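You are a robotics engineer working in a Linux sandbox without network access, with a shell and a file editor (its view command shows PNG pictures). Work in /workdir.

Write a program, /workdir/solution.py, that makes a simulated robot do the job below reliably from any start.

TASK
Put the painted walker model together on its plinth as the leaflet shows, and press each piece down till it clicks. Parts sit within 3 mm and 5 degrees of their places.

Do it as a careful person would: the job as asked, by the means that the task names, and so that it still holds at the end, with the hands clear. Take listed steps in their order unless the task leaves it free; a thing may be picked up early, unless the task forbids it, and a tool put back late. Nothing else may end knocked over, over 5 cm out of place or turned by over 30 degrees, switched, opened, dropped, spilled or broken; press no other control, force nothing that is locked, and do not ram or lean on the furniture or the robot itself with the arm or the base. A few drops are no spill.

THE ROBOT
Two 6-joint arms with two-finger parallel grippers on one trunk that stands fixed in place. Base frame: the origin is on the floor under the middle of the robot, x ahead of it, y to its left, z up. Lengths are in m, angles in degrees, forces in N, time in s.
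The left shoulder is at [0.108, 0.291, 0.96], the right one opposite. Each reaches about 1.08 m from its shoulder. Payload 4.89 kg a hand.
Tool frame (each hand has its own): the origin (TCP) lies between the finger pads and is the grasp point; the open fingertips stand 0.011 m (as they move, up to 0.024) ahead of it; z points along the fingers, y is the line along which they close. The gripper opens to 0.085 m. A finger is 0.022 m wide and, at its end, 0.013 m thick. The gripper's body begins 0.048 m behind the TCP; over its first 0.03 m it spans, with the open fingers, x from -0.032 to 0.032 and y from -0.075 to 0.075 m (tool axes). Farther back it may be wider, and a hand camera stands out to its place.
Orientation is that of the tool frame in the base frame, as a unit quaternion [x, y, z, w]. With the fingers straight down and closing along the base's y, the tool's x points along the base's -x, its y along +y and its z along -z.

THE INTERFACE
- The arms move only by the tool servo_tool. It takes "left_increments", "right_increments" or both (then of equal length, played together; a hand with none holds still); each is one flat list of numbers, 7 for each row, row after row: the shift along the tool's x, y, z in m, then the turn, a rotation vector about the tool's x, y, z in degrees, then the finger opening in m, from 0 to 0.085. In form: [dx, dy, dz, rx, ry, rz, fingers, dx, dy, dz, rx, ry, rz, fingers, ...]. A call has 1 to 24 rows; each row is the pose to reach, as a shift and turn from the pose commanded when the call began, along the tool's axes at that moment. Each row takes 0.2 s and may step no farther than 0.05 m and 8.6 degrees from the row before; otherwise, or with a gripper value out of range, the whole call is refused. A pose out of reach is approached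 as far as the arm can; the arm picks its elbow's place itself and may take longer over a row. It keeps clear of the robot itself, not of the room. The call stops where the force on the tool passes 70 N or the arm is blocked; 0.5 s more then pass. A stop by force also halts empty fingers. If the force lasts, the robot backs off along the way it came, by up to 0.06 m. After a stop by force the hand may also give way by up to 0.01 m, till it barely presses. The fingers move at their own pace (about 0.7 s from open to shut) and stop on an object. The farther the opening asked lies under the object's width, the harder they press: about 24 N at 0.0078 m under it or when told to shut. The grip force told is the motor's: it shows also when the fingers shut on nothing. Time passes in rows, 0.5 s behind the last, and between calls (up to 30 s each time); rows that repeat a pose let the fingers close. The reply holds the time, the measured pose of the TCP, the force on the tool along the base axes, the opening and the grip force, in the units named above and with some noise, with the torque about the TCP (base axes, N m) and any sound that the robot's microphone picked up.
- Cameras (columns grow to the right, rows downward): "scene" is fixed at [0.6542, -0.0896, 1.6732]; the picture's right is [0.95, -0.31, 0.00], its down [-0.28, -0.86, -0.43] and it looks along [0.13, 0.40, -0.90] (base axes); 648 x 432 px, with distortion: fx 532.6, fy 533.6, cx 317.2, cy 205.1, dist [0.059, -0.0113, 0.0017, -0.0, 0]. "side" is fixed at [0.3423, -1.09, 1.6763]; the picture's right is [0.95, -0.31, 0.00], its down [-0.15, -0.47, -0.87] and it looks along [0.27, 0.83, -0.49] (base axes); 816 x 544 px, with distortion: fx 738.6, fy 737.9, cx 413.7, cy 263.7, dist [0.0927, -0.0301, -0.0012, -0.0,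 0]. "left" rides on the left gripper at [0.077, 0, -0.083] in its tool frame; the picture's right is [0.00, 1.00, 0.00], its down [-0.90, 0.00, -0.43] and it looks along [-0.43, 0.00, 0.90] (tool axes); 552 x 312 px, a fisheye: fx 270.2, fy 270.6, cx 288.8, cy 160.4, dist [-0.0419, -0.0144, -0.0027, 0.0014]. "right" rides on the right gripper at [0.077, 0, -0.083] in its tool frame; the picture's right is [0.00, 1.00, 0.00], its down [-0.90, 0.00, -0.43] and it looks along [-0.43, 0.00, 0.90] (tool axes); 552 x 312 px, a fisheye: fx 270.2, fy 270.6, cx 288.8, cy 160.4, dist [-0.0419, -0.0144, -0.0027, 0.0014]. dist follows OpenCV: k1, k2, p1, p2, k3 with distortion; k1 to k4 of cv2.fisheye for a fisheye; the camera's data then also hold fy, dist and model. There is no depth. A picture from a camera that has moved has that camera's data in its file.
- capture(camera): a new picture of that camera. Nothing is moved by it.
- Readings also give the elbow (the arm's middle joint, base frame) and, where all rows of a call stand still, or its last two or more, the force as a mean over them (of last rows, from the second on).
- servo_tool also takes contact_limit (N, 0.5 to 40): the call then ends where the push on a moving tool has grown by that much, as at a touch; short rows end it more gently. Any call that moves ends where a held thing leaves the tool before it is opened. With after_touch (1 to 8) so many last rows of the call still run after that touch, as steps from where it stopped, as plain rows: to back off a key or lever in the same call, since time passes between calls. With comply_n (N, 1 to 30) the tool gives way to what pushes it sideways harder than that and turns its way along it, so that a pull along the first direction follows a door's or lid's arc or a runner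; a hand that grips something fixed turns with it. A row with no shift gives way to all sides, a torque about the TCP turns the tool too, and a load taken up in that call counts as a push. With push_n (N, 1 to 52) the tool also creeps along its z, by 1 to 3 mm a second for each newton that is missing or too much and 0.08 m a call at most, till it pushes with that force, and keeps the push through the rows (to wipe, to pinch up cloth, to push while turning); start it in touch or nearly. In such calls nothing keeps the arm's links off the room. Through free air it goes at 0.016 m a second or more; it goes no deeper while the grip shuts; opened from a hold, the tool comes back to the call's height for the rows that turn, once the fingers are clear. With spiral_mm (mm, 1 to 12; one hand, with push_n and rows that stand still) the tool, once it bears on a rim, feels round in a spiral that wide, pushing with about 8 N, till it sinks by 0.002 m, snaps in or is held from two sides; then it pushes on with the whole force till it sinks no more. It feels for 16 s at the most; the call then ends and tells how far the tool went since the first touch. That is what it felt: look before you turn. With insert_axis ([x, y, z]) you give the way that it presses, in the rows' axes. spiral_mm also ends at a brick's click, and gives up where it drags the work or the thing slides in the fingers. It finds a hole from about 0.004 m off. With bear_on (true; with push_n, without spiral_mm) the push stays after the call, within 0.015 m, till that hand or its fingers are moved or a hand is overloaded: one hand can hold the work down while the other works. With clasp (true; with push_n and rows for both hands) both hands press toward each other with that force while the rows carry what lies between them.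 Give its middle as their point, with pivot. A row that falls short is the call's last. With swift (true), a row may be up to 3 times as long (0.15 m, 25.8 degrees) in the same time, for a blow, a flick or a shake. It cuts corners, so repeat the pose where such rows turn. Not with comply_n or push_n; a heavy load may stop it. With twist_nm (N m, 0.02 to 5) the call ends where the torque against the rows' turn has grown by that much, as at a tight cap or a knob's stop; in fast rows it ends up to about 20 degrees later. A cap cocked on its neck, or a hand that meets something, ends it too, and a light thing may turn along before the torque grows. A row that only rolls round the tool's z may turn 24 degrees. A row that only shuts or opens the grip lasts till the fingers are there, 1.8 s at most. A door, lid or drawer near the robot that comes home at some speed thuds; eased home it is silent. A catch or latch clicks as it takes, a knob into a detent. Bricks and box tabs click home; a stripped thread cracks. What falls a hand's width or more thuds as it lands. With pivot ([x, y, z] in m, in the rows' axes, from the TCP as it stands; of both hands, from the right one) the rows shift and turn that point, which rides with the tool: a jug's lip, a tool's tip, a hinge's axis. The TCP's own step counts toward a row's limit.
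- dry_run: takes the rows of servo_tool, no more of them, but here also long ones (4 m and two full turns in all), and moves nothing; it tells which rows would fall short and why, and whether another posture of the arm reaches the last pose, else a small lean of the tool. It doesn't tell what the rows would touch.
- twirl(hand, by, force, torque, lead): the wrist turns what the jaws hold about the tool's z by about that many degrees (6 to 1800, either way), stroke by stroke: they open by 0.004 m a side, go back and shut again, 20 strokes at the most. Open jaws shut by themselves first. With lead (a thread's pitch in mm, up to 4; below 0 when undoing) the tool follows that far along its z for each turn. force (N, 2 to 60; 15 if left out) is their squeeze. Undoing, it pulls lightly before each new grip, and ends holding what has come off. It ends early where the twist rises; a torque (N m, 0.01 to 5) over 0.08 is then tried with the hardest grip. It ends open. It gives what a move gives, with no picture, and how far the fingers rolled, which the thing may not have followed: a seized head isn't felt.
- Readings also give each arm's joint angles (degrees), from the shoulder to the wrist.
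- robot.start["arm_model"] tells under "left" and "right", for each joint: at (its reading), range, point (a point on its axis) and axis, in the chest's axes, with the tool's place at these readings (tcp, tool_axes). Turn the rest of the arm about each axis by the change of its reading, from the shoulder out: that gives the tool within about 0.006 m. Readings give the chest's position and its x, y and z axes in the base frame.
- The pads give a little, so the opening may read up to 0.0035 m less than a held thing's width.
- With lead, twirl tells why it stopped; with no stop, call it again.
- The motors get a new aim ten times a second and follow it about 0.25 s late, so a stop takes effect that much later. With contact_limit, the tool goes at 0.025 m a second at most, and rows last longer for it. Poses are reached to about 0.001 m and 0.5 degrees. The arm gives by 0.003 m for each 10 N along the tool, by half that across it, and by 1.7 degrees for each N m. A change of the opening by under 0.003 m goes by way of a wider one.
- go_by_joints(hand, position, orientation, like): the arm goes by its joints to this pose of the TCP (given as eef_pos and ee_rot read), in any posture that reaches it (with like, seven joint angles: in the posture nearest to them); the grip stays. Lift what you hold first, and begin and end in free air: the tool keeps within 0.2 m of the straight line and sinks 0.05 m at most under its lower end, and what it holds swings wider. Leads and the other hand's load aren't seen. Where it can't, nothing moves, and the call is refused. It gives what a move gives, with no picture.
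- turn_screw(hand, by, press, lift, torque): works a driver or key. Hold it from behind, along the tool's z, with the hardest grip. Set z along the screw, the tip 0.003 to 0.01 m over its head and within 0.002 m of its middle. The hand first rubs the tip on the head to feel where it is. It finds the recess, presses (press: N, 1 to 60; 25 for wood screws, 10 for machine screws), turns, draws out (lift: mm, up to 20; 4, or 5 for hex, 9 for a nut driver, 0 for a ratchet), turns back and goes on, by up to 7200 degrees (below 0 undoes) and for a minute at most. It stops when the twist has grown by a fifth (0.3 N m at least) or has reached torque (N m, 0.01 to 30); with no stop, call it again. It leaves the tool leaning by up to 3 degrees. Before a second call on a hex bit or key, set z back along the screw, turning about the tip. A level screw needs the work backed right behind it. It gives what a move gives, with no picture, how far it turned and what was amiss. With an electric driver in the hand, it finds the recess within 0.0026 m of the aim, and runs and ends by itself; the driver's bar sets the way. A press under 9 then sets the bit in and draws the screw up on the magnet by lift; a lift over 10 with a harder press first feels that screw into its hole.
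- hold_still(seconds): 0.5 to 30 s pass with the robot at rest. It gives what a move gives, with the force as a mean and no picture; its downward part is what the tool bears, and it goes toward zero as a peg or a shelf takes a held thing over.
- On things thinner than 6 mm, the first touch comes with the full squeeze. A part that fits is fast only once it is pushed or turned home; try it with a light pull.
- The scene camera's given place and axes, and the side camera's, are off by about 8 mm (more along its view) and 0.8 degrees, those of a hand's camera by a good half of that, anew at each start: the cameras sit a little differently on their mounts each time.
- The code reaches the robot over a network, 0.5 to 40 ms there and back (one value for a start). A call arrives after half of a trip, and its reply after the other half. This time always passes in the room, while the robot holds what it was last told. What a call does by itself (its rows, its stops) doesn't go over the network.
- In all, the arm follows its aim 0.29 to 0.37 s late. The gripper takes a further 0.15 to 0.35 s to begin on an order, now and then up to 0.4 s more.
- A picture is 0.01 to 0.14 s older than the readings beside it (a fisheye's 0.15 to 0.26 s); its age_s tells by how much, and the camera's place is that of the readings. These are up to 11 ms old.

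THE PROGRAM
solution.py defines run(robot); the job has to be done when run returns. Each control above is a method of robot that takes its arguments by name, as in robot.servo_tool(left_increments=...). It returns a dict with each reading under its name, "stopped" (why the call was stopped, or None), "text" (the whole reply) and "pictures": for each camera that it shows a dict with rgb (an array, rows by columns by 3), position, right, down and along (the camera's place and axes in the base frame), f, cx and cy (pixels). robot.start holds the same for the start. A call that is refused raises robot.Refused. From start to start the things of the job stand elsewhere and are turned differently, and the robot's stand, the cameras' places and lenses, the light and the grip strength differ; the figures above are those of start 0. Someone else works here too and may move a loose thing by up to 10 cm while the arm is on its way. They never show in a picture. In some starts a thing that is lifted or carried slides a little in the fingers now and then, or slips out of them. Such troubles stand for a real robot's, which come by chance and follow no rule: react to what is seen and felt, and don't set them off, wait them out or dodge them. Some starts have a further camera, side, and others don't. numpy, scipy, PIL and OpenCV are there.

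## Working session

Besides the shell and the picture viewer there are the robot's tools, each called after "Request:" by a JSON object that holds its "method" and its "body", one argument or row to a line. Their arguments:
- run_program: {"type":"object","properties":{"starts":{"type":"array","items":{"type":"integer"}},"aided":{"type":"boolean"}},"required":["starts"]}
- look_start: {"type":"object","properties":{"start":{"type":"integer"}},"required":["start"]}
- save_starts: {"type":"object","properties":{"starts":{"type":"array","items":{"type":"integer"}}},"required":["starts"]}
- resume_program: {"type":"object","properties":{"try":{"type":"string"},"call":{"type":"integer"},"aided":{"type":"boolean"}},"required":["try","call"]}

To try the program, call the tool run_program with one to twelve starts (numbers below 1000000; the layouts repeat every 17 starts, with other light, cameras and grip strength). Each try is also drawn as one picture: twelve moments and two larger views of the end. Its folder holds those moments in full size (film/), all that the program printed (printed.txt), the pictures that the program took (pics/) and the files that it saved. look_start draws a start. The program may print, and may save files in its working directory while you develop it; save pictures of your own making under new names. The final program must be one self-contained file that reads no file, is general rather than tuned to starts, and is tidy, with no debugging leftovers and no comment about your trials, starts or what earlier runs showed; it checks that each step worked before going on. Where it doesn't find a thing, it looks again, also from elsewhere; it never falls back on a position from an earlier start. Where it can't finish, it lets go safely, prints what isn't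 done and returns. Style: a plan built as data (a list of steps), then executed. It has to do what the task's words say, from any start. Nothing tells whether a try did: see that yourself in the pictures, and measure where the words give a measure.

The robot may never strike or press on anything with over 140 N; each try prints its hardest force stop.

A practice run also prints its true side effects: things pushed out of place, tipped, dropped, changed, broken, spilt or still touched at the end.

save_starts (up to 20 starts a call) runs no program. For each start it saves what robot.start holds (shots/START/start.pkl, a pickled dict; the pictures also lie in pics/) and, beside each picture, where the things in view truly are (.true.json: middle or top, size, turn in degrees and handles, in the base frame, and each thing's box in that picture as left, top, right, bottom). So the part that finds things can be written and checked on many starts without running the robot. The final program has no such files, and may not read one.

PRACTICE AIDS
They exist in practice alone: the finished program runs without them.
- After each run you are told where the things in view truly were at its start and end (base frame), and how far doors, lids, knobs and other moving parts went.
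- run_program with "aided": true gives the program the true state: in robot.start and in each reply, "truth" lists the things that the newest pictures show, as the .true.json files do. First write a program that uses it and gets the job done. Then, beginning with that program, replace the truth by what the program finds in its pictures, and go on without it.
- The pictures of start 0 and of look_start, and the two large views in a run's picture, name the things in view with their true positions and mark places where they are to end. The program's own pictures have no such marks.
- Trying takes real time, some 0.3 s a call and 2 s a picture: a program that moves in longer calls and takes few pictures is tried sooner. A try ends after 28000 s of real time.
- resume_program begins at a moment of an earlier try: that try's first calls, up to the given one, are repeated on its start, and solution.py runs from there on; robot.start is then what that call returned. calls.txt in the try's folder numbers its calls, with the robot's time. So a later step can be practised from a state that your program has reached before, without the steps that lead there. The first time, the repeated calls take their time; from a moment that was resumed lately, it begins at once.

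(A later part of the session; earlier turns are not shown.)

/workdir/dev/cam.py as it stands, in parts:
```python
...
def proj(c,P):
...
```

Request:
{"method": "run_program", "body": {
  "starts": [0],
  "aided": true
}}

```text
start 0: the program ran to its end; ended at 26 s after 27 calls; force stops 0; side effects: none; picture: runs/003_start0/film.png
truly, at the start (base frame, m): walker plinth middle [0.717, 0.225, 0.763], turned -89.0 degrees; red leg middle [0.669, 0.335, 0.772], turned -179.0 degrees; yellow leg middle [0.692, 0.042, 0.772], turned -37.0 degrees; hip block middle [0.968, 0.401, 0.752], turned -32.0 degrees; green torso middle [0.941, 0.23, 0.762], turned -62.0 degrees; cream cockpit middle [0.769, 0.352, 0.756], turned -165.0 degrees; black engine middle [0.88, 0.043, 0.756], turned 163.0 degrees; copper exhaust pipe middle [0.795, 0.075, 0.759], turned 160.0 degrees; copper exhaust pipe middle [0.905, 0.144, 0.759], turned -112.0 degrees; drill arm middle [0.874, 0.483, 0.769], turned 127.0 degrees; red shoulder dome middle [0.83, 0.371, 0.748], turned -166.0 degrees; claw arm middle [0.838, 0.174, 0.769], turned -31.0 degrees; yellow shoulder dome middle [0.788, 0.01, 0.748], turned 114.0 degrees; white signal pod middle [0.849, 0.293, 0.751], turned -62.0 degrees; radar dish middle [0.73, 0.446, 0.75], turned -137.0 degrees; round battlement middle [0.678, -0.04, 0.749], turned -90.0 degrees
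truly, at the end (base frame, m): walker plinth middle [0.717, 0.225, 0.763], turned -89.0 degrees; red leg middle [0.669, 0.335, 0.772], turned -179.0 degrees; yellow leg middle [0.692, 0.042, 0.772], turned -37.0 degrees; hip block middle [0.968, 0.401, 0.752], turned -32.0 degrees; green torso middle [0.941, 0.23, 0.762], turned -62.0 degrees; cream cockpit middle [0.769, 0.352, 0.756], turned -165.0 degrees; black engine middle [0.88, 0.043, 0.756], turned 163.0 degrees; copper exhaust pipe middle [0.795, 0.075, 0.759], turned 160.0 degrees; copper exhaust pipe middle [0.905, 0.144, 0.759], turned -112.0 degrees; drill arm middle [0.874, 0.483, 0.769], turned 127.0 degrees; red shoulder dome middle [0.83, 0.371, 0.748], turned -166.0 degrees; claw arm middle [0.838, 0.174, 0.769], turned -31.0 degrees; yellow shoulder dome middle [0.788, 0.01, 0.748], turned 114.0 degrees; white signal pod middle [0.849, 0.293, 0.751], turned -62.0 degrees; radar dish middle [0.73, 0.446, 0.75], turned -137.0 degrees; round battlement middle [0.678, -0.04, 0.749], turned -90.0 degrees
time_s: 2.8
left_eef_pos: [0.7492, 0.3012, 0.9991]
left_ee_rot: [0.0, 1.0, 0.0, 0.0]
left_contact_force: [0.4, -0.1, 0.0]
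left_wrist_torque: [-0.01, -0.01, 0.01]
left_grip_width: 0.0851
left_finger_force: 0.1
left_joint angles: [-1.3, 28.8, 0.0, 74.6, 103.5, 90.0, -1.3]
left_elbow: [0.2641, 0.4173, 1.3315]
right_eef_pos: [0.5562, -0.0701, 1.0632]
right_ee_rot: [0.001, 1.0, 0.001, 0.0]
right_contact_force: [0.2, 0.4, -0.8]
right_wrist_torque: [0.02, 0.0, -0.01]
right_grip_width: 0.0854
right_finger_force: 0.0
right_joint angles: [22.4, 14.4, 0.0, 85.4, 99.8, 90.0, 22.5]
right_elbow: [0.1546, -0.3708, 1.3734]
left joints allow a turn about the tool's z of: [170.0, -170.0]
chest position: [-0.0001, 0.0001, 0.9599]
chest axes: [[1.0, 0.0, 0.0], [0.0, 1.0, 0.0], [0.0, 0.0, 1.0]]
dict_keys(['stopped', 'text', 'time_s', 'left_eef_pos', 'left_ee_rot', 'left_contact_force', 'left_wrist_torque', 'left_grip_width', 'left_finger_force', 'left_joint angles', 'left_elbow', 'right_eef_pos', 'right_ee_rot', 'right_contact_force', 'right_wrist_torque', 'right_grip_width', 'right_finger_force', 'right_joint angles', 'right_elbow', "left joints allow a turn about the tool's z of", 'chest position', 'chest axes', 'truth', 'pictures']) dict_keys([])
taken dict_keys(['stopped', 'text', 'taken', 'truth', 'pictures']) 1.6301074028015137
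['Refused', 'start']
[1.0487 0.365  0.8572] [1.0492, 0.3678, 0.8574] 6.6
[1.0487 0.26   0.8572] [1.0501, 0.2614, 0.8567] 8.3
[1.0487 0.16   0.8572] [1.049, 0.1605, 0.8562] 10.0
[1.0487 0.055  0.8572] [1.0452, 0.1028, 0.8556] 11.1
[1.0921 0.055  0.9283] [1.0456, 0.1035, 0.859] 12.0
[1.0921 0.16   0.9283] [1.0476, 0.2064, 0.857] 13.8
[1.0921 0.26   0.9283] [1.0475, 0.3086, 0.8576] 15.5
[1.0921 0.365  0.9283] [1.0479, 0.4133, 0.8582] 17.2
[1.1324 0.365  0.9944] [1.0882, 0.4146, 0.9242] 18.7
[1.1324 0.26   0.9944] [1.0875, 0.3088, 0.9238] 20.4
[1.1324 0.16   0.9944] [1.0844, 0.275, 0.9245] 21.5
[1.1324 0.055  0.9944] [1.083, 0.2636, 0.9247] 22.4
```

```bash
cd /workdir; ls -R runs/003_start0 | head -70; cat runs/003_start0/calls.txt | cut -c1-200; ls; python3 -c "
import cv2,numpy as np,glob
f=sorted(glob.glob('runs/003_start0/pics/*left.png'));print(f)
"
```

```text
runs/003_start0:
calls.txt
film
film.png
leaf.pkl
pics
printed.txt
solution.py

runs/003_start0/film:
00_0s.png
01_0s.png
02_7s.png
03_7s.png
04_12s.png
05_12s.png
06_17s.png
07_17s.png
08_22s.png
09_22s.png
10_26s.png
11_26s.png

runs/003_start0/pics:
000_left.json
000_left.png
000_right.json
000_right.png
000_scene.json
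000_scene.png
000_side.json
000_side.png
002_left.json
002_left.png
005_left.json
005_left.png
007_left.json
007_left.png
009_left.json
009_left.png
011_left.json
011_left.png
014_left.json
014_left.png
016_left.json
016_left.png
018_left.json
018_left.png
021_left.json
021_left.png
023_left.json
023_left.png
025_left.json
025_left.png
027_left.json
027_left.png
030_left.json
030_left.png
1 2.8 s servo_tool
2 2.8 s capture
3 6.6 s servo_tool
4 6.6 s capture
5 8.3 s servo_tool
6 8.3 s capture
7 10.0 s servo_tool
8 10.1 s capture
9 11.1 s servo_tool
10 11.2 s capture
11 12.0 s servo_tool
12 12.1 s capture
13 13.8 s servo_tool
14 13.8 s capture
15 15.5 s servo_tool
16 15.5 s capture
17 17.2 s servo_tool
18 17.2 s capture
19 18.7 s servo_tool
20 18.7 s capture
21 20.4 s servo_tool
22 20.4 s capture
23 21.5 s servo_tool
24 21.6 s capture
25 22.4 s servo_tool
26 22.4 s capture
27 25.9 s servo_tool
dev
pics
runs
shots
solution.py
start0
v
['runs/003_start0/pics/000_left.png', 'runs/003_start0/pics/002_left.png', 'runs/003_start0/pics/005_left.png', 'runs/003_start0/pics/007_left.png', 'runs/003_start0/pics/009_left.png', 'runs/003_start0/pics/011_left.png', 'runs/003_start0/pics/014_left.png', 'runs/003_start0/pics/016_left.png', 'runs/003_start0/pics/018_left.png', 'runs/003_start0/pics/021_left.png', 'runs/003_start0/pics/023_left.png', 'runs/003_start0/pics/025_left.png', 'runs/003_start0/pics/027_left.png', 'runs/003_start0/pics/030_left.png']
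```

View /workdir/runs/003_start0/film.png

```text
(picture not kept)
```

```bash
cd /workdir; python3 -c "
import cv2,numpy as np,glob
f=sorted(glob.glob('runs/003_start0/pics/*left.png'))[2:]
ims=[cv2.imread(x)[::-1,::-1] for x in f]
cv2.imwrite('v/a.png',np.vstack([np.hstack(ims[i:i+3]) for i in range(0,12,3)]))
"
```

```text
(no output)
```

View /workdir/v/a.png

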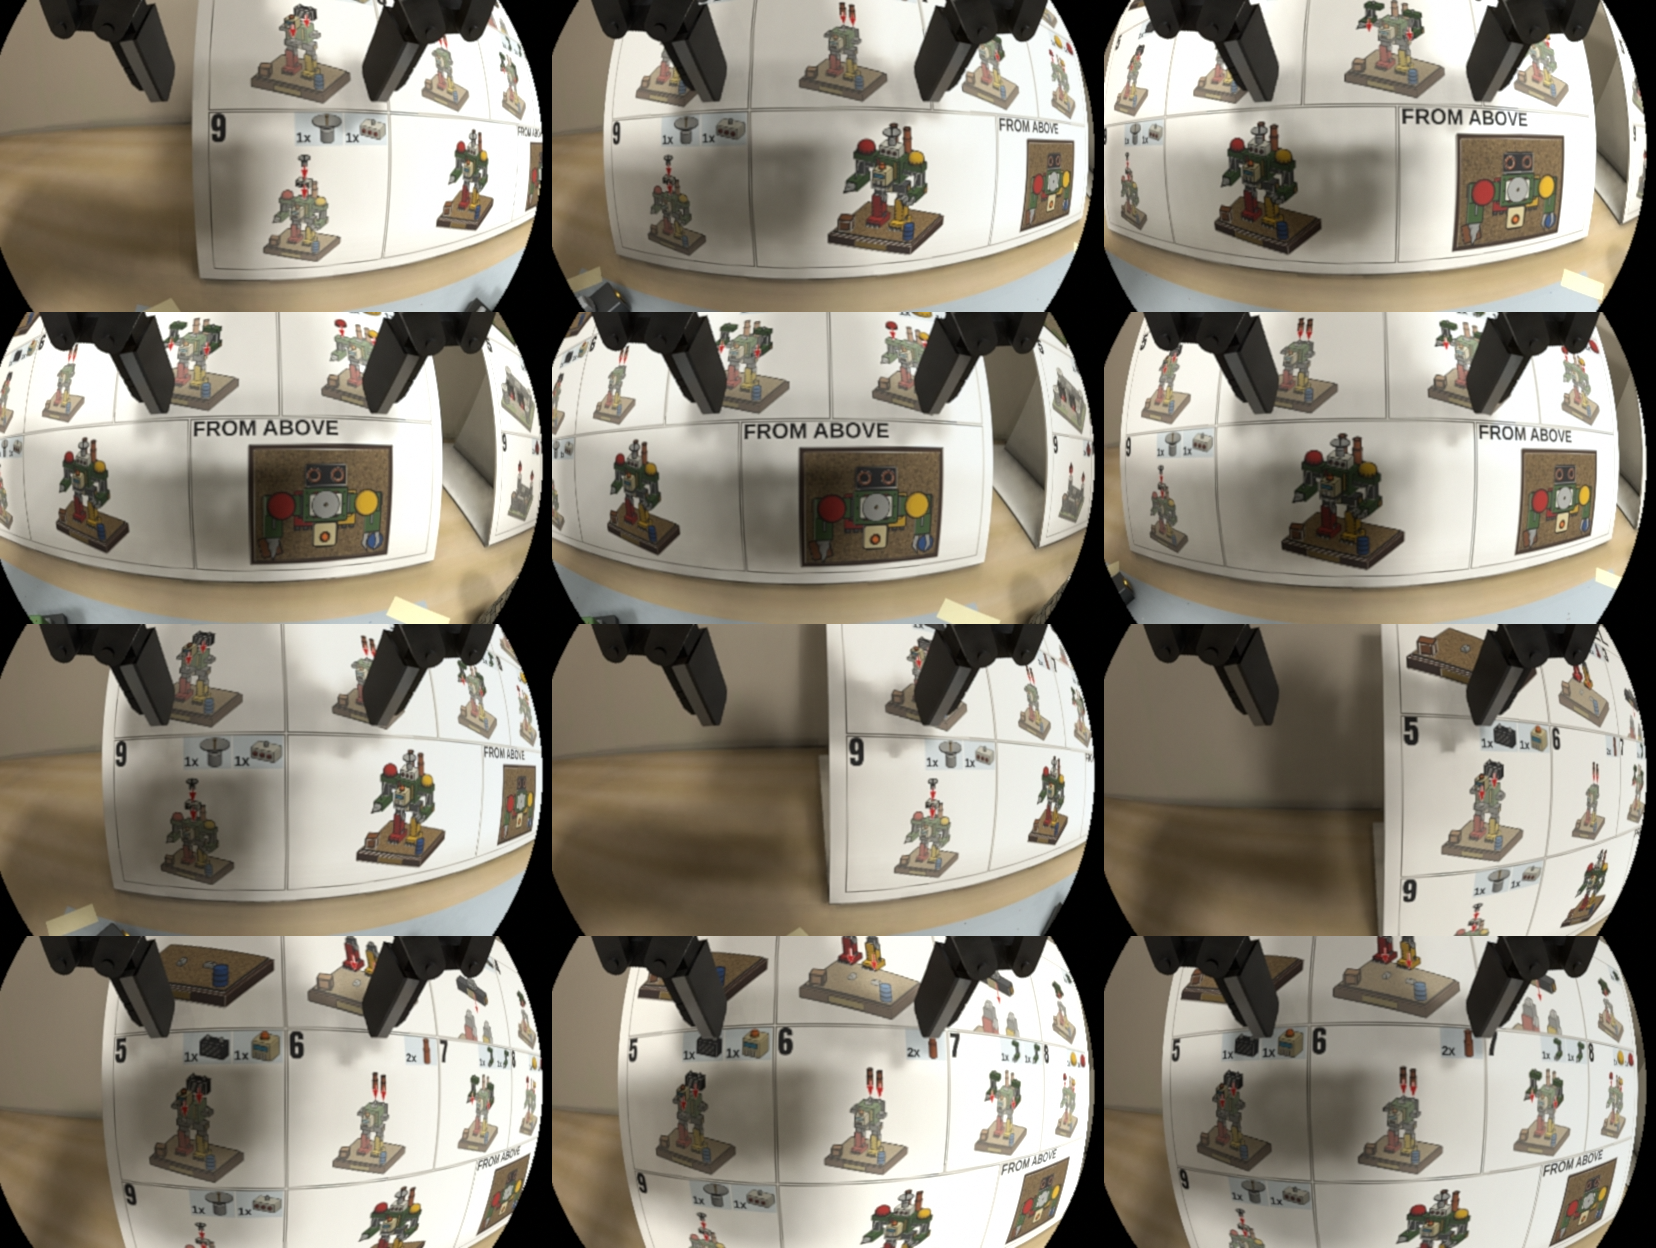

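```bash
cd /workdir/dev; cat > leaf.py <<'E'
from cam import *
import sys
P=pickle.load(open('../runs/003_start0/leaf.pkl','rb'))
up=np.array([0.155,0,0.254]);up/=np.linalg.norm(up)
def rect(c,y0,y1,v0,v1,s=0.00012):
    ys=np.arange(y0,y1,-s);vs=np.arange(v1,v0,-s)
    Y,V=np.meshgrid(ys,vs)
    W=np.stack([1.04+V*up[0],Y,0.753+V*up[2]],-1)
    uv=proj(c,W).reshape(Y.shape+(2,)).astype(np.float32)
    im=cv2.remap(c['rgb'],uv[...,0],uv[...,1],cv2.INTER_CUBIC)
    im=np.clip((im/255.)**0.7*255,0,255).astype(np.uint8)
    return im[...,::-1]
cv2.imwrite('../v/a.png',np.hstack([rect(P[1],0.28,0.17,0,0.095),rect(P[3],0.14,0.02,0,0.095)]))
E
python3 leaf.py
```

```text
(no output)
```

View /workdir/v/a.png

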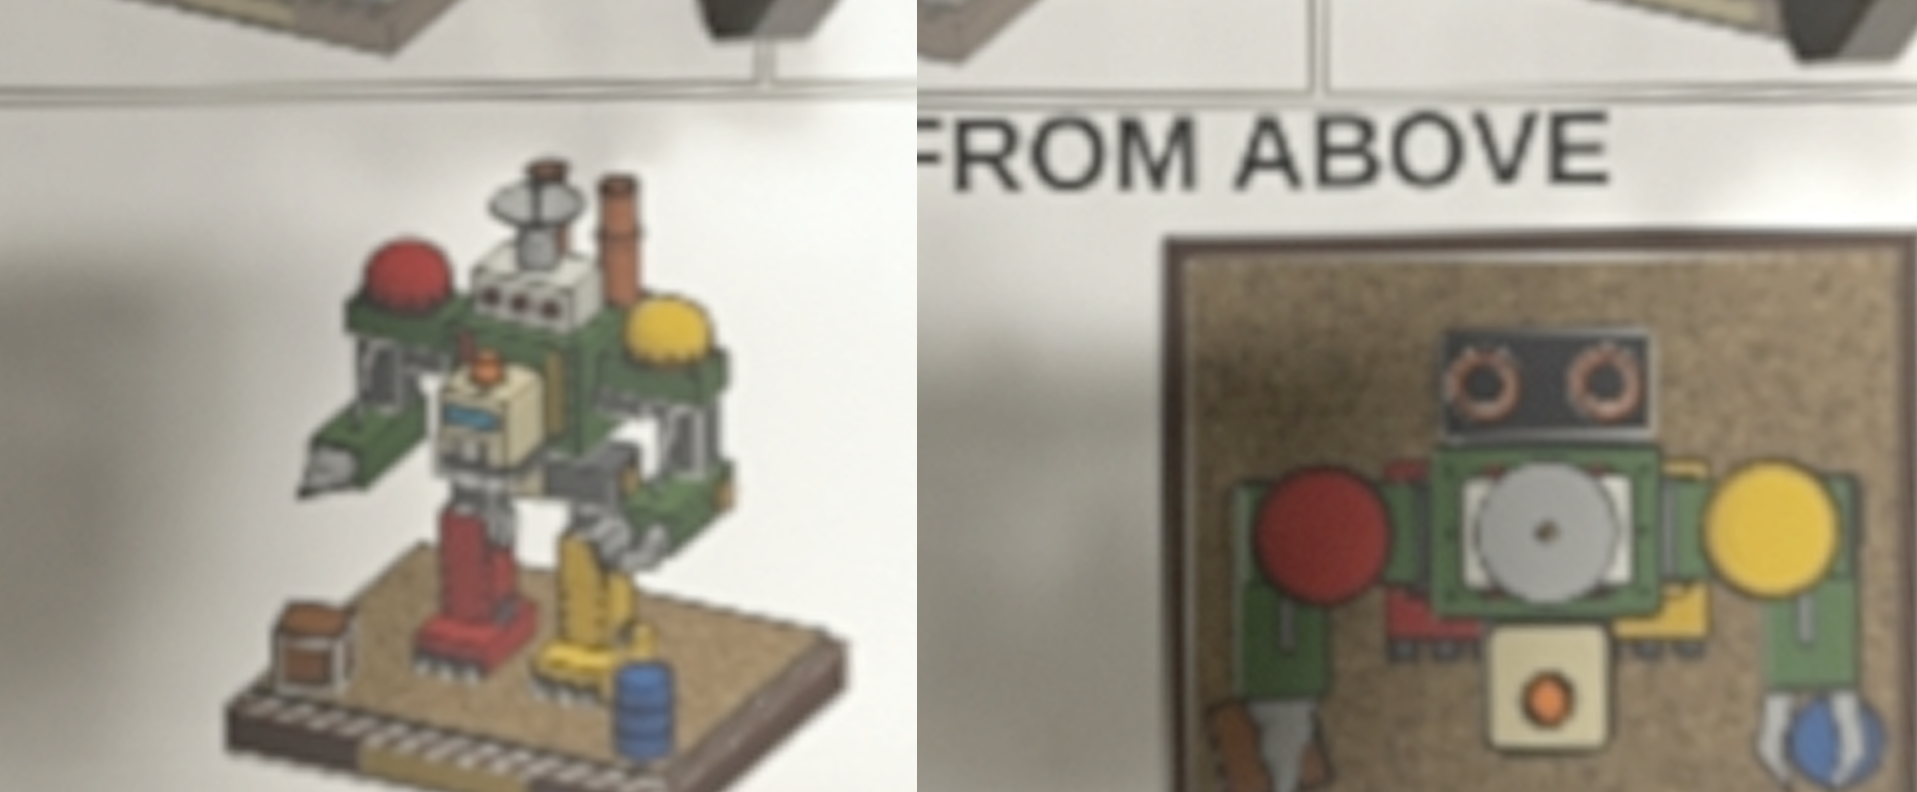

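```bash
cd /workdir; python3 - <<'E'
import pickle,numpy as np
np.set_printoptions(precision=4,suppress=True,linewidth=200)
for i in [0,5,13]:
  for h in ['left','right']:
    m=pickle.load(open(f'shots/{i}/start.pkl','rb'))['arm_model'][h]
    P=np.array(m['point']);A=np.array(m['axis']);n=A[1];t=np.array(m['tcp'])
    f=lambda v:np.linalg.norm(v-n*(v@n))
    print(h,'upper',f(P[3]-P[1]),'fore',f(P[4]-P[3]),'lat',(P[5]-P[0])@n,'d5',(P[6]-P[5])@A[5],'tool',P[5][2]-t[2], f(P[1]-P[0]))
E
cat > dev/base.py <<'E'
import time, pickle
import numpy as np, cv2
from scipy.spatial.transform import Rotation as Rot
np.set_printoptions(precision=4,suppress=True,linewidth=200)
DOWN=np.diag([-1.,1.,-1.])
def rz(a): return Rot.from_euler('z',a,degrees=True).as_matrix()
def ry(a): return Rot.from_euler('y',a,degrees=True).as_matrix()
def rx(a): return Rot.from_euler('x',a,degrees=True).as_matrix()
def ik(hand,p,R):
    sg=1 if hand=='left' else -1
    S=np.array([0.06,0.42*sg,0.96])
    W=p-0.242*R[:,2]-S
    q=np.arctan2(W[1],W[0])+sg*np.arcsin(0.134/np.hypot(W[0],W[1]))
    n=np.array([-np.sin(q),np.cos(q),0])
    a=np.cross(R[:,2],n);a/=np.linalg.norm(a)
    w=W-0.1*a+sg*0.134*n
    roll=np.degrees(np.arctan2(-a@R[:,1],-a@R[:,0]))
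    return 0.817-np.linalg.norm(w),roll
class Arm:
    def __init__(s,robot,hand):
        s.r=robot;s.h=hand;s.sync(robot.start);s.g=min(0.085,robot.start[hand+'_grip_width'])
    def sync(s,o):
        s.o=o;s.p=np.array(o[s.h+'_eef_pos']);s.R=Rot.from_quat(o[s.h+'_ee_rot']).as_matrix()
    def meas(s):
        o=s.o;return np.array(o[s.h+'_eef_pos']),Rot.from_quat(o[s.h+'_ee_rot']).as_matrix()
    def move(s,p=None,R=None,g=None,step=0.04,turn=8,hold=0,**kw):
        p=s.p if p is None else np.array(p,float);R=s.R if R is None else R
        if g is not None:s.g=g
        r0,r1=ik(s.h,s.p,s.R)[1],ik(s.h,p,R)[1]
        dr=r1-r0
        rv=Rot.from_matrix(s.R.T@R@rz(-dr)).as_rotvec()
        n=max(1,int(np.ceil(max(np.linalg.norm(p-s.p)/step,(np.degrees(np.linalg.norm(rv+[0,0,np.radians(dr)])))/turn))))
        W=[(s.p+(p-s.p)*k/n,s.R@Rot.from_rotvec(rv*k/n).as_matrix()@rz(dr*k/n)) for k in range(1,n+1)]+[(p,R)]*hold
        while W:
            ch,W=W[:20],W[20:]
            rows=[]
            for a,b in ch: rows+=list(s.R.T@(a-s.p))+list(Rot.from_matrix(s.R.T@b).as_rotvec(degrees=True))+[s.g]
            o=s.r.servo_tool(**{s.h+'_increments':[float(x) for x in rows]},**kw)
            s.o=o
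            if o['stopped']:
                print('STOP',o['stopped']);s.sync(o);return o
            s.p,s.R=ch[-1]
        e=np.linalg.norm(s.meas()[0]-s.p)
        if e>0.004: print('short',e,o['text'][-300:]);s.sync(o)
        return o
    def shot(s):
        c=s.r.capture(camera=s.h)['pictures'][s.h]
        c['tcp'],c['R']=s.meas();c['cmd']=(s.p,s.R);c['grip']=s.o[s.h+'_grip_width'];c['hand']=s.h
        return c
CAMP=np.array([0.077,0,-0.083]);CAMA=np.array([-0.43,0,0.903])
E
cat dev/base.py > solution.py; cat >> solution.py <<'E'
def run(robot):
    a=Arm(robot,'left')
    T=robot.start['truth']
    if isinstance(T,dict): print(T.keys()); T=T.get('things',T)
    print(T)
    T=[t for t in T if t['foot_top_z'][0]<0.742 and t['name'] not in('round battlement',)]
    pics=[]
    c=np.array(T[0]['centre'])
    for yaw,tilt,d in [(0,0,.2),(60,0,.17),(120,0,.2),(140,20,.17),(0,-20,.2),(-60,20,.17),(-120,0,.2),(-150,-20,.17)]:
        R=rz(yaw)@ry(-tilt)@DOWN
        p=c-R@CAMA*(d+0.02)-R@CAMP
        o=a.move(p,R,hold=3)
        print(yaw,ik('left',p,R),o['left_joint angles'],a.meas()[0]-p,Rot.from_matrix(R.T@a.meas()[1]).as_rotvec(degrees=True))
        s=a.shot();s['name']='cal';pics.append(s)
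    yaws=[-150,-100,-50,0,50,100,150]
    for t in T[1:]:
        c=np.array(t['centre'])
        for yaw in yaws:
          for tilt in ([22] if yaw in(-100,0,100) else [0]):
            R=rz(yaw)@ry(-tilt)@DOWN
            d=0.12
            while True:
                p=c-R@CAMA*d-R@CAMP
                if p[2]>0.828: break
                d+=0.002
            m,roll=ik('left',p,R)
            if m<0.012 or abs(roll)>168 or p[0]>1.0: continue
            o=a.move(p,R,hold=3)
            s=a.shot();s['name']=t['name'];pics.append(s)
        yaws=yaws[::-1]
    pickle.dump((T,pics),open('views.pkl','wb'))
    a.move([0.75,0.3,1.0],DOWN)
E
```

```text
left upper 0.4249614544831386 fore 0.39204169419523355 lat -0.13401786 d5 0.1000259 tool 0.242 1.5586665825335343e-05
right upper 0.4249782718866731 fore 0.39195236809615813 lat 0.13396325999999997 d5 -0.10003462000000003 tool 0.242 4.327726536703258e-05
left upper 0.42500607058279155 fore 0.3919738126370522 lat -0.13403215999999998 d5 0.10002522000000001 tool 0.24209999999999998 2.0890904001064284e-05
right upper 0.42502818322766733 fore 0.3919972691280849 lat 0.13394960999999997 d5 -0.09994703999999993 tool 0.24189999999999998 5.117111218959237e-05
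left upper 0.42496401923372595 fore 0.3920513231328134 lat -0.13401274 d5 0.09999972000000007 tool 0.24200000000000002 2.1319678616626198e-05
right upper 0.42498697367935184 fore 0.3919678661463086 lat 0.13404001 d5 -0.09995275999999997 tool 0.2421 2.395117477395534e-05
```

Request:
{"method": "run_program", "body": {
  "starts": [11,16],
  "aided": true
}}

```text
start 11: the program ran to its end; ended at 253 s after 234 calls; force stops 0; side effects: none; picture: runs/004_start11/film.png
truly, at the start (base frame, m): walker plinth middle [0.713, 0.2, 0.763], turned -91.0 degrees; red leg middle [0.663, 0.426, 0.772], turned -119.0 degrees; yellow leg middle [0.74, 0.076, 0.772], turned -127.0 degrees; hip block middle [0.863, 0.309, 0.752], turned 70.0 degrees; green torso middle [0.861, 0.208, 0.762], turned -84.0 degrees; cream cockpit middle [0.808, 0.335, 0.756], turned 165.0 degrees; black engine middle [0.806, 0.409, 0.756], turned 156.0 degrees; copper exhaust pipe middle [0.866, 0.078, 0.759], turned -87.0 degrees; copper exhaust pipe middle [0.931, 0.09, 0.759], turned -162.0 degrees; drill arm middle [0.722, 0.557, 0.769], turned 179.0 degrees; red shoulder dome middle [0.917, 0.362, 0.748], turned 106.0 degrees; claw arm middle [0.816, 0.084, 0.769], turned -175.0 degrees; yellow shoulder dome middle [0.751, 0.345, 0.748], turned -53.0 degrees; white signal pod middle [0.685, 0.056, 0.751], turned 89.0 degrees; radar dish middle [0.698, 0.348, 0.75], turned -166.0 degrees; round battlement middle [0.678, -0.04, 0.749], turned -90.0 degrees
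truly, at the end (base frame, m): walker plinth middle [0.713, 0.2, 0.763], turned -91.0 degrees; red leg middle [0.663, 0.426, 0.772], turned -119.0 degrees; yellow leg middle [0.74, 0.076, 0.772], turned -127.0 degrees; hip block middle [0.863, 0.309, 0.752], turned 70.0 degrees; green torso middle [0.861, 0.208, 0.762], turned -84.0 degrees; cream cockpit middle [0.808, 0.335, 0.756], turned 165.0 degrees; black engine middle [0.806, 0.409, 0.756], turned 156.0 degrees; copper exhaust pipe middle [0.866, 0.078, 0.759], turned -87.0 degrees; copper exhaust pipe middle [0.931, 0.09, 0.759], turned -162.0 degrees; drill arm middle [0.722, 0.557, 0.769], turned 179.0 degrees; red shoulder dome middle [0.917, 0.362, 0.748], turned 106.0 degrees; claw arm middle [0.816, 0.084, 0.769], turned -175.0 degrees; yellow shoulder dome middle [0.751, 0.345, 0.748], turned -53.0 degrees; white signal pod middle [0.685, 0.056, 0.751], turned 89.0 degrees; radar dish middle [0.698, 0.348, 0.75], turned -166.0 degrees; round battlement middle [0.678, -0.04, 0.749], turned -90.0 degrees
0, 26.4]
right_elbow: [0.1872, -0.3491, 1.3624]
left joints allow a turn about the tool's z of: [160.0, -180.0]
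chest position: [0.0, -0.0, 0.9599]
chest axes: [[1.0, 0.0, 0.0], [0.0, 1.0, 0.0], [0.0, 0.0, 1.0]]
short 0.04931750691527374 dth: 0.0853
right_finger_force: 0.0
right_joint angles: [26.4, 19.9, 0.0, 84.3, 104.3, 90.0, 26.4]
right_elbow: [0.1872, -0.3491, 1.3624]
left joints allow a turn about the tool's z of: [50.0, -300.0]
chest position: [0.0, -0.0, 0.9599]
chest axes: [[1.0, 0.0, 0.0], [0.0, 1.0, 0.0], [0.0, 0.0, 1.0]]
short 0.25211286403349426 idth: 0.0853
right_finger_force: 0.0
right_joint angles: [26.4, 19.9, 0.0, 84.3, 104.3, 90.0, 26.4]
right_elbow: [0.1872, -0.3491, 1.3624]
left joints allow a turn about the tool's z of: [0.0, -350.0]
chest position: [0.0, -0.0, 0.9599]
chest axes: [[1.0, 0.0, 0.0], [0.0, 1.0, 0.0], [0.0, 0.0, 1.0]]
short 0.21980735332718226 idth: 0.0853
right_finger_force: 0.0
right_joint angles: [26.4, 19.9, 0.0, 84.3, 104.3, 90.0, 26.4]
right_elbow: [0.1872, -0.3491, 1.3624]
left joints allow a turn about the tool's z of: [0.0, -350.0]
chest position: [0.0, -0.0, 0.9599]
chest axes: [[1.0, 0.0, 0.0], [0.0, 1.0, 0.0], [0.0, 0.0, 1.0]]
short 0.2540888979225558 idth: 0.0853
right_finger_force: 0.1
right_joint angles: [26.4, 19.9, 0.0, 84.3, 104.3, 90.0, 26.4]
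right_elbow: [0.1872, -0.3491, 1.3624]
left joints allow a turn about the tool's z of: [0.0, -350.0]
chest position: [0.0, -0.0, 0.9599]
chest axes: [[1.0, 0.0, 0.0], [0.0, 1.0, 0.0], [0.0, 0.0, 1.0]]
short 0.25580327330964664 idth: 0.0853
right_finger_force: 0.0
right_joint angles: [26.4, 19.9, 0.0, 84.3, 104.3, 90.0, 26.4]
right_elbow: [0.1872, -0.3491, 1.3624]
left joints allow a turn about the tool's z of: [0.0, -350.0]
chest position: [0.0, -0.0, 0.9599]
chest axes: [[1.0, 0.0, 0.0], [0.0, 1.0, 0.0], [0.0, 0.0, 1.0]]
short 0.25824104738839115 3
right_finger_force: 0.0
right_joint angles: [26.4, 19.9, 0.0, 84.3, 104.3, 90.0, 26.4]
right_elbow: [0.1872, -0.3491, 1.3624]
left joints allow a turn about the tool's z of: [0.0, -350.0]
chest position: [-0.0001, -0.0, 0.9599]
chest axes: [[1.0, 0.0, 0.0001], [0.0, 1.0, 0.0], [-0.0001, 0.0, 1.0]]
short 0.16624842856400177 0853
right_finger_force: 0.0
right_joint angles: [26.4, 19.9, 0.0, 84.3, 104.3, 90.0, 26.4]
right_elbow: [0.1873, -0.349, 1.3607]
left joints allow a turn about the tool's z of: [0.0, -350.0]
chest position: [0.0, 0.0001, 0.9599]
chest axes: [[1.0, 0.0, 0.0], [0.0, 1.0, -0.0001], [0.0, 0.0001, 1.0]]

start 16: the program ran to its end; ended at 264 s after 222 calls; force stops 0; side effects: none; picture: runs/004_start16/film.png
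truly, at the start (base frame, m): walker plinth middle [0.694, 0.28, 0.763], turned -86.0 degrees; red leg middle [0.93, 0.418, 0.772], turned -70.0 degrees; yellow leg middle [0.843, 0.109, 0.772], turned -153.0 degrees; hip block middle [0.86, 0.508, 0.752], turned -103.0 degrees; green torso middle [0.832, 0.31, 0.762], turned -150.0 degrees; cream cockpit middle [0.722, 0.515, 0.756], turned 15.0 degrees; black engine middle [0.829, 0.169, 0.756], turned -134.0 degrees; copper exhaust pipe middle [0.697, 0.068, 0.759], turned 152.0 degrees; copper exhaust pipe middle [0.732, 0.161, 0.759], turned 54.0 degrees; drill arm middle [0.933, 0.338, 0.769], turned -21.0 degrees; red shoulder dome middle [0.707, 0.416, 0.748], turned 116.0 degrees; claw arm middle [0.913, 0.199, 0.769], turned 130.0 degrees; yellow shoulder dome middle [0.906, 0.068, 0.748], turned -133.0 degrees; white signal pod middle [0.667, 0.163, 0.751], turned 72.0 degrees; radar dish middle [0.792, 0.435, 0.75], turned -5.0 degrees; portcullis middle [0.735, -0.064, 0.767], turned -90.0 degrees
truly, at the end (base frame, m): walker plinth middle [0.694, 0.28, 0.763], turned -86.0 degrees; red leg middle [0.93, 0.418, 0.772], turned -70.0 degrees; yellow leg middle [0.843, 0.109, 0.772], turned -153.0 degrees; hip block middle [0.86, 0.508, 0.752], turned -103.0 degrees; green torso middle [0.832, 0.31, 0.762], turned -150.0 degrees; cream cockpit middle [0.722, 0.515, 0.756], turned 15.0 degrees; black engine middle [0.829, 0.169, 0.756], turned -134.0 degrees; copper exhaust pipe middle [0.697, 0.068, 0.759], turned 152.0 degrees; copper exhaust pipe middle [0.732, 0.161, 0.759], turned 54.0 degrees; drill arm middle [0.933, 0.338, 0.769], turned -21.0 degrees; red shoulder dome middle [0.707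, 0.416, 0.748], turned 116.0 degrees; claw arm middle [0.913, 0.199, 0.769], turned 130.0 degrees; yellow shoulder dome middle [0.906, 0.068, 0.748], turned -133.0 degrees; white signal pod middle [0.667, 0.163, 0.751], turned 72.0 degrees; radar dish middle [0.792, 0.435, 0.75], turned -5.0 degrees; walker leaflet middle [1.099, 0.28, 0.873], turned -87.0 degrees
1.2]
right_elbow: [0.1432, -0.3788, 1.3745]
left joints allow a turn about the tool's z of: [220.0, -130.0]
chest position: [0.0001, -0.0, 0.9599]
chest axes: [[1.0, 0.0, 0.0], [0.0, 1.0, 0.0], [0.0, 0.0, 1.0]]
short 0.024929619595551726 h: 0.0854
right_finger_force: 0.0
right_joint angles: [21.1, 12.9, 0.0, 86.8, 99.8, 90.0, 21.2]
right_elbow: [0.1432, -0.3788, 1.3745]
left joints allow a turn about the tool's z of: [310.0, -30.0]
chest position: [0.0001, -0.0, 0.9599]
chest axes: [[1.0, 0.0, 0.0], [0.0, 1.0, 0.0], [0.0, 0.0, 1.0]]
short 0.2501979063044547 54
right_finger_force: 0.0
right_joint angles: [21.1, 12.9, 0.0, 86.8, 99.8, 90.0, 21.2]
right_elbow: [0.1432, -0.3788, 1.3745]
left joints allow a turn about the tool's z of: [350.0, 0.0]
chest position: [0.0001, 0.0001, 0.9599]
chest axes: [[1.0, 0.0, 0.0], [0.0, 1.0, -0.0001], [0.0, 0.0001, 1.0]]
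short 0.25462744969578827 dth: 0.0854
right_finger_force: 0.0
right_joint angles: [21.1, 12.9, 0.0, 86.8, 99.8, 90.0, 21.2]
right_elbow: [0.1432, -0.3788, 1.3745]
left joints allow a turn about the tool's z of: [350.0, 0.0]
chest position: [0.0001, -0.0, 0.9599]
chest axes: [[1.0, 0.0, 0.0], [0.0, 1.0, 0.0], [0.0, 0.0, 1.0]]
short 0.24722327803252395 dth: 0.0854
right_finger_force: 0.0
right_joint angles: [21.1, 12.9, 0.0, 86.8, 99.8, 90.0, 21.2]
right_elbow: [0.1432, -0.3788, 1.3745]
left joints allow a turn about the tool's z of: [350.0, 0.0]
chest position: [0.0001, -0.0, 0.9599]
chest axes: [[1.0, 0.0, 0.0], [0.0, 1.0, 0.0], [0.0, 0.0, 1.0]]
short 0.28150387377230834 dth: 0.0854
right_finger_force: 0.1
right_joint angles: [21.1, 12.9, 0.0, 86.8, 99.8, 90.0, 21.2]
right_elbow: [0.1432, -0.3788, 1.3745]
left joints allow a turn about the tool's z of: [350.0, 0.0]
chest position: [0.0001, -0.0, 0.9599]
chest axes: [[1.0, 0.0, 0.0], [0.0, 1.0, 0.0], [0.0, 0.0, 1.0]]
short 0.24743882996369299 dth: 0.0854
right_finger_force: 0.1
right_joint angles: [21.1, 12.9, 0.0, 86.8, 99.8, 90.0, 21.2]
right_elbow: [0.1432, -0.3788, 1.3745]
left joints allow a turn about the tool's z of: [350.0, 0.0]
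chest position: [0.0001, -0.0, 0.9599]
chest axes: [[1.0, 0.0, 0.0], [0.0, 1.0, 0.0], [0.0, 0.0, 1.0]]
short 0.20489433862359402 th: 0.0854
right_finger_force: 0.0
right_joint angles: [21.1, 12.9, 0.0, 86.8, 99.8, 90.0, 21.2]
right_elbow: [0.1432, -0.3788, 1.3745]
left joints allow a turn about the tool's z of: [0.0, -350.0]
chest position: [0.0001, -0.0, 0.9599]
chest axes: [[1.0, 0.0, 0.0], [0.0, 1.0, 0.0], [0.0, 0.0, 1.0]]
```

```bash
cd /workdir; head -c 5000 runs/004_start11/printed.txt | cut -c1-900 | head -40; python3 - <<'E'
import sys;sys.path.insert(0,'dev')
from base import *
print(ik('left',np.array([0.6088, 0.4813, 1.0129]),DOWN),ik('right',np.array([0.5561, -0.0703, 1.0632]),DOWN))
print(ik('left',np.array([0.6088, 0.4813, 1.0129]),DOWN@rz(10)))
E
```

```text
[{'name': 'walker plinth', 'centre': [0.713, 0.2, 0.763], 'size': [0.15, 0.12, 0.047], 'yaw': -91.0, 'tilt': 0, 'foot_top_z': [0.74, 0.787]}, {'name': 'red leg', 'centre': [0.663, 0.426, 0.772], 'size': [0.024, 0.035, 0.065], 'yaw': -119.0, 'tilt': 0, 'foot_top_z': [0.74, 0.805]}, {'name': 'yellow leg', 'centre': [0.74, 0.076, 0.772], 'size': [0.024, 0.035, 0.065], 'yaw': -127.0, 'tilt': 0, 'foot_top_z': [0.74, 0.805]}, {'name': 'hip block', 'centre': [0.863, 0.309, 0.752], 'size': [0.06, 0.022, 0.025], 'yaw': 70.0, 'tilt': 0, 'foot_top_z': [0.74, 0.765]}, {'name': 'green torso', 'centre': [0.861, 0.208, 0.762], 'size': [0.082, 0.079, 0.045], 'yaw': -84.0, 'tilt': 0, 'foot_top_z': [0.74, 0.785]}, {'name': 'cream cockpit', 'centre': [0.808, 0.335, 0.756], 'size': [0.025, 0.025, 0.032], 'yaw': 165.0, 'tilt': 0, 'foot_top_z': [0.74, 0.772]}, {'name': 'black engine', 'centre': [0.806, 0.409,
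0 (np.float64(0.2354464308854073), np.float64(7.602757190518879)) [7.6, 31.5, 0.0, 89.2, 120.7, 90.0, 7.6] [-0.0001 -0.0006  0.0017] [0. 0. 0.]
60 (np.float64(0.22671021189730023), np.float64(67.7740133671485)) [7.8, 35.5, 0.0, 87.2, 122.5, 90.0, 67.8] [ 0.0009 -0.0005 -0.0003] [-0.2137  0.1411 -0.1006]
120 (np.float64(0.20603299146259058), np.float64(128.5696349118514)) [8.5, 35.1, 0.0, 83.2, 118.3, 89.8, 128.4] [-0.0001  0.      0.0003] [-0.1984  0.1145  0.1006]
140 (np.float64(0.10938033184348972), np.float64(153.49187360986886)) [12.0, 49.7, 0.0, 59.9, 91.7, 99.2, 153.4] [0.     0.0001 0.0006] [-0.0672 -0.0789  0.0477]
short 0.0343439601257383 width: 0.0853
right_finger_force: 0.2
right_joint angles: [26.4, 19.9, 0.0, 84.3, 104.3, 90.0, 26.4]
right_elbow: [0.1868, -0.3504, 1.3614]
left joints allow a turn about the tool's z of: [350.0, 0.0]
chest position: [0.0, -0.0, 0.9599]
chest axes: [[1.0, 0.0, 0.0], [0.0, 1.0, 0.0], [0.0, 0.0, 1.0]]
0 (np.float64(0.10939967021264296), np.float64(6.0202515195403725)) [11.2, 49.9, 0.0, 58.9, 90.0, 98.1, 175.2] [ 0.0042 -0.0169 -0.0296] [   2.0562  -17.2258 -163.7993]
short 0.06469003453155357 width: 0.0853
right_finger_force: 0.0
right_joint angles: [26.4, 19.9, 0.0, 84.3, 104.2, 90.0, 26.4]
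right_elbow: [0.1868, -0.3504, 1.3614]
left joints allow a turn about the tool's z of: [350.0, 0.0]
chest position: [0.0, -0.0, 0.9599]
chest axes: [[1.0, 0.0, 0.0], [0.0, 1.0, 0.0], [0.0, 0.0, 1.0]]
-60 (np.float64(0.3155492120638391), np.float64(-60.00301982861575)) [11.1, 49.4, 0.0, 59.8, 91.0, 97.8, 175.5] [ 0.0445 -0.0469  0.0036] [ 48.3135   7.7527 128.9458]
short 0.04636752059460995 width: 0.0853
right_finger_force: 0.0
right_joint angles: [26.4, 19.9, 0.0, 84.3, 104.2, 90.0, 26.4]
right_elbow: [0.1868, -0.3504, 1.3614]
left joints allow a turn about the tool's z of: [350.0, 0.0]
chest position: [0.0, -0.0, 0.9599]
chest axes: [[1.0, 0.0, 0.0], [0.0, 1.0, 0.0], [0.0, 0.0, 1.0]]
-120 (np.float64(0.21547940528888865), np.float64(-113.96127604033563)) [11.0, 49.4, 0.0, 59.9, 91.1, 97.9, 175.4] [ 0.0187 -0.0297 -0.0303] [ 17.6673 -11.7314  75.9993]
short 0.050313715920660015 width: 0.0853
right_finger_force: 0.0
right_joint angles: [26.4, 19.9, 0.0, 84.3, 104.2, 90.0, 26.4]
right_elbow: [0.1868, -0.3504, 1.3614]
left joints allow a turn about the tool's z of: [350.0, 0.0]
chest position: [0.0, -0.0, 0.9599]
chest axes: [[1.0, 0.0, 0.0], [0.0, 1.0, 0.0], [0.0, 0.0, 1.0]]
-150 (np.float64(0.29787206655174114), np.float64(-138.06274956583124)) [10.6, 49.1, 0.0, 60.3, 91.5, 97.4, 175.4] [0.0503 0.0003 0.0006] [  4.778  -33.979   48.0186]
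short 0.24651348917147536 width: 0.0853
right_finger_force: 0.2
right_joi
(np.float64(0.2908749890290995), np.float64(-20.417009914625538)) (np.float64(0.21598849999842196), np.float64(-22.425623718679216))
(np.float64(0.2908749890290995), np.float64(-30.417009914625535))
```

```bash
cd /workdir; sed -i 's/roll=np.degrees(np.arctan2(-a@R\[:,1\],-a@R\[:,0\]))/roll=np.degrees(np.arctan2(a@R[:,1],-a@R[:,0]))/; s/print(.short.,e,o\[.text.\]\[-300:\])/print("short",e,p,o[s.h+"_joint angles"])/' dev/base.py solution.py; sed -i '/    print(T)/d' solution.py; grep -n "roll=\|short" solution.py
```

```text
17:    roll=np.degrees(np.arctan2(a@R[:,1],-a@R[:,0]))
44:        if e>0.004: print("short",e,p,o[s.h+"_joint angles"]);s.sync(o)
75:            m,roll=ik('left',p,R)
```

Request:
{"method": "run_program", "body": {
  "starts": [11,16],
  "aided": true
}}

```text
start 11: the program ran to its end; ended at 267 s after 198 calls; force stops 0; side effects: none; picture: runs/005_start11/film.png
truly, at the start (base frame, m): walker plinth middle [0.713, 0.2, 0.763], turned -91.0 degrees; red leg middle [0.663, 0.426, 0.772], turned -119.0 degrees; yellow leg middle [0.74, 0.076, 0.772], turned -127.0 degrees; hip block middle [0.863, 0.309, 0.752], turned 70.0 degrees; green torso middle [0.861, 0.208, 0.762], turned -84.0 degrees; cream cockpit middle [0.808, 0.335, 0.756], turned 165.0 degrees; black engine middle [0.806, 0.409, 0.756], turned 156.0 degrees; copper exhaust pipe middle [0.866, 0.078, 0.759], turned -87.0 degrees; copper exhaust pipe middle [0.931, 0.09, 0.759], turned -162.0 degrees; drill arm middle [0.722, 0.557, 0.769], turned 179.0 degrees; red shoulder dome middle [0.917, 0.362, 0.748], turned 106.0 degrees; claw arm middle [0.816, 0.084,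 0.769], turned -175.0 degrees; yellow shoulder dome middle [0.751, 0.345, 0.748], turned -53.0 degrees; white signal pod middle [0.685, 0.056, 0.751], turned 89.0 degrees; radar dish middle [0.698, 0.348, 0.75], turned -166.0 degrees; round battlement middle [0.678, -0.04, 0.749], turned -90.0 degrees
truly, at the end (base frame, m): walker plinth middle [0.713, 0.2, 0.763], turned -91.0 degrees; red leg middle [0.663, 0.426, 0.772], turned -119.0 degrees; yellow leg middle [0.74, 0.076, 0.772], turned -127.0 degrees; hip block middle [0.863, 0.309, 0.752], turned 70.0 degrees; green torso middle [0.861, 0.208, 0.762], turned -84.0 degrees; cream cockpit middle [0.808, 0.335, 0.756], turned 165.0 degrees; black engine middle [0.806, 0.409, 0.756], turned 156.0 degrees; copper exhaust pipe middle [0.866, 0.078, 0.759], turned -87.0 degrees; copper exhaust pipe middle [0.931, 0.09, 0.759], turned -162.0 degrees; drill arm middle [0.722, 0.557, 0.769], turned 179.0 degrees; red shoulder dome middle [0.917, 0.362, 0.748], turned 106.0 degrees; claw arm middle [0.816, 0.084, 0.769], turned -175.0 degrees; yellow shoulder dome middle [0.751, 0.345, 0.748], turned -53.0 degrees; white signal pod middle [0.685, 0.056, 0.751], turned 89.0 degrees; radar dish middle [0.698, 0.348, 0.75], turned -166.0 degrees; round battlement middle [0.678, -0.04, 0.749], turned -90.0 degrees
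0 (np.float64(0.2354464308854073), np.float64(-7.602757190518879)) [7.6, 31.5, 0.0, 89.2, 120.7, 90.0, 7.6] [-0.0001 -0.0006  0.0017] [0. 0. 0.]
60 (np.float64(0.22671021189730023), np.float64(-67.7740133671485)) [7.9, 35.3, 0.0, 87.6, 123.1, 90.2, 67.8] [ 0.0003 -0.0007  0.    ] [ 0.1147 -0.1986  0.0978]
120 (np.float64(0.20603299146259058), np.float64(-128.5696349118514)) [8.5, 35.1, 0.0, 83.4, 118.6, 90.0, 128.4] [0.0001 0.0002 0.0005] [0.0573 0.0992 0.2572]
140 (np.float64(0.10938033184348972), np.float64(-153.49187360986886)) [12.1, 49.4, 0.0, 60.4, 92.4, 99.4, 153.3] [-0.0002  0.      0.0007] [0.2981 0.1757 0.2019]
0 (np.float64(0.10939967021264296), np.float64(-6.0202515195403725)) [6.4, 46.7, 0.0, 59.8, 86.6, 87.8, 6.1] [0.0004 0.0003 0.0004] [ 0.0199  0.1487 -0.1128]
-60 (np.float64(0.3155492120638391), np.float64(60.00301982861575)) [-1.5, 29.8, 0.0, 104.4, 144.0, 72.6, -60.2] [-0.      0.0002  0.0008] [-0.0499  0.0922  0.0612]
-120 (np.float64(0.21547940528888865), np.float64(113.96127604033563)) [6.0, 33.9, 0.0, 85.5, 119.6, 89.9, -114.0] [0.0002 0.0001 0.0002] [-0.2558 -0.0154 -0.0015]
-150 (np.float64(0.29787206655174114), np.float64(138.06274956583124)) [13.7, 32.2, 0.0, 101.0, 147.8, 103.6, -138.2] [0.     0.     0.0008] [ 0.0066 -0.0879  0.1234]
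short 0.010914304739562392 [0.8626 0.3088 0.8297] [-2.3, 50.5, 0.0, 63.7, 114.8, 89.2, -150.1]
short 0.009145155605960026 [0.6846 0.0558 0.8287] [18.9, 40.8, 0.0, 81.9, 122.8, 90.3, -131.2]
short 0.028270445989984586 [0.6504 0.056  0.8287] [19.5, 38.8, 0.0, 87.1, 130.8, 89.8, -22.3]
short 0.004391230048453688 [0.6853 0.0564 0.8287] [19.6, 39.8, 0.0, 84.6, 127.0, 90.1, 17.3]
short 0.036628714507999684 [0.691  0.0219 0.8287] [19.6, 39.8, 0.0, 84.6, 127.0, 90.1, 17.2]

start 16: the program ran to its end; ended at 273 s after 197 calls; force stops 0; side effects: none; picture: runs/005_start16/film.png
truly, at the start (base frame, m): walker plinth middle [0.694, 0.28, 0.763], turned -86.0 degrees; red leg middle [0.93, 0.418, 0.772], turned -70.0 degrees; yellow leg middle [0.843, 0.109, 0.772], turned -153.0 degrees; hip block middle [0.86, 0.508, 0.752], turned -103.0 degrees; green torso middle [0.832, 0.31, 0.762], turned -150.0 degrees; cream cockpit middle [0.722, 0.515, 0.756], turned 15.0 degrees; black engine middle [0.829, 0.169, 0.756], turned -134.0 degrees; copper exhaust pipe middle [0.697, 0.068, 0.759], turned 152.0 degrees; copper exhaust pipe middle [0.732, 0.161, 0.759], turned 54.0 degrees; drill arm middle [0.933, 0.338, 0.769], turned -21.0 degrees; red shoulder dome middle [0.707, 0.416, 0.748], turned 116.0 degrees; claw arm middle [0.913, 0.199, 0.769], turned 130.0 degrees; yellow shoulder dome middle [0.906, 0.068, 0.748], turned -133.0 degrees; white signal pod middle [0.667, 0.163, 0.751], turned 72.0 degrees; radar dish middle [0.792, 0.435, 0.75], turned -5.0 degrees; portcullis middle [0.735, -0.064, 0.767], turned -90.0 degrees
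truly, at the end (base frame, m): walker plinth middle [0.694, 0.28, 0.763], turned -86.0 degrees; red leg middle [0.93, 0.418, 0.772], turned -70.0 degrees; yellow leg middle [0.843, 0.109, 0.772], turned -153.0 degrees; hip block middle [0.86, 0.508, 0.752], turned -103.0 degrees; green torso middle [0.832, 0.31, 0.762], turned -150.0 degrees; cream cockpit middle [0.722, 0.515, 0.756], turned 15.0 degrees; black engine middle [0.778, 0.134, 0.756], turned -136.0 degrees; copper exhaust pipe middle [0.697, 0.068, 0.759], turned 152.0 degrees; copper exhaust pipe middle [0.732, 0.161, 0.759], turned 54.0 degrees; drill arm middle [0.933, 0.338, 0.769], turned -21.0 degrees; red shoulder dome middle [0.707, 0.416, 0.748], turned 116.0 degrees; claw arm middle [0.913, 0.199, 0.769], turned 130.0 degrees; yellow shoulder dome middle [0.906, 0.068, 0.748], turned -133.0 degrees; white signal pod middle [0.667, 0.163, 0.751], turned 72.0 degrees; radar dish middle [0.792, 0.435, 0.75], turned -5.0 degrees; portcullis middle [0.735, -0.064, 0.767], turned -90.0 degrees
0 (np.float64(0.2749131309877626), np.float64(-0.5571072428158389)) [0.5, 26.9, 0.0, 96.7, 123.6, 90.0, 0.5] [0.0011 0.0001 0.0015] [0. 0. 0.]
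60 (np.float64(0.26668156914197594), np.float64(-60.91184324138789)) [0.9, 30.9, 0.0, 95.3, 125.9, 90.0, 61.1] [-0.0003 -0.0002 -0.0006] [-0.2137  0.1411 -0.1006]
120 (np.float64(0.24635539686213115), np.float64(-121.88624613397404)) [1.9, 30.3, 0.0, 91.4, 121.7, 90.2, 121.9] [ 0.0003  0.0004 -0.0001] [ 0.1411 -0.2137  0.1006]
140 (np.float64(0.15411893172863866), np.float64(-147.98223008077977)) [6.3, 43.4, 0.0, 71.8, 98.6, 100.8, 147.8] [ 0.0002  0.0005 -0.    ] [ 0.0032  0.1518 -0.0046]
0 (np.float64(0.1456807102865142), np.float64(-0.43634015059902354)) [0.4, 41.2, 0.0, 69.8, 91.1, 89.9, 0.3] [-0.0006  0.0005 -0.    ] [-0.0199 -0.077   0.1128]
-60 (np.float64(0.3448688065345232), np.float64(68.44442668010187)) [-9.5, 26.3, 0.0, 109.5, 143.2, 71.4, -68.4] [ 0.0004 -0.0008  0.0004] [-0.204   0.0509  0.0884]
-120 (np.float64(0.25270876385706487), np.float64(120.82496819376425)) [-0.9, 29.4, 0.0, 92.9, 122.4, 89.9, -120.7] [-0.0003  0.0002  0.0004] [-0.1565  0.0419 -0.2572]
-150 (np.float64(0.3468682998629187), np.float64(145.39356747297842)) [6.3, 27.7, 0.0, 109.7, 153.5, 101.8, -145.2] [-0.0001 -0.0001 -0.    ] [ 0.2975 -0.1296 -0.0802]
```

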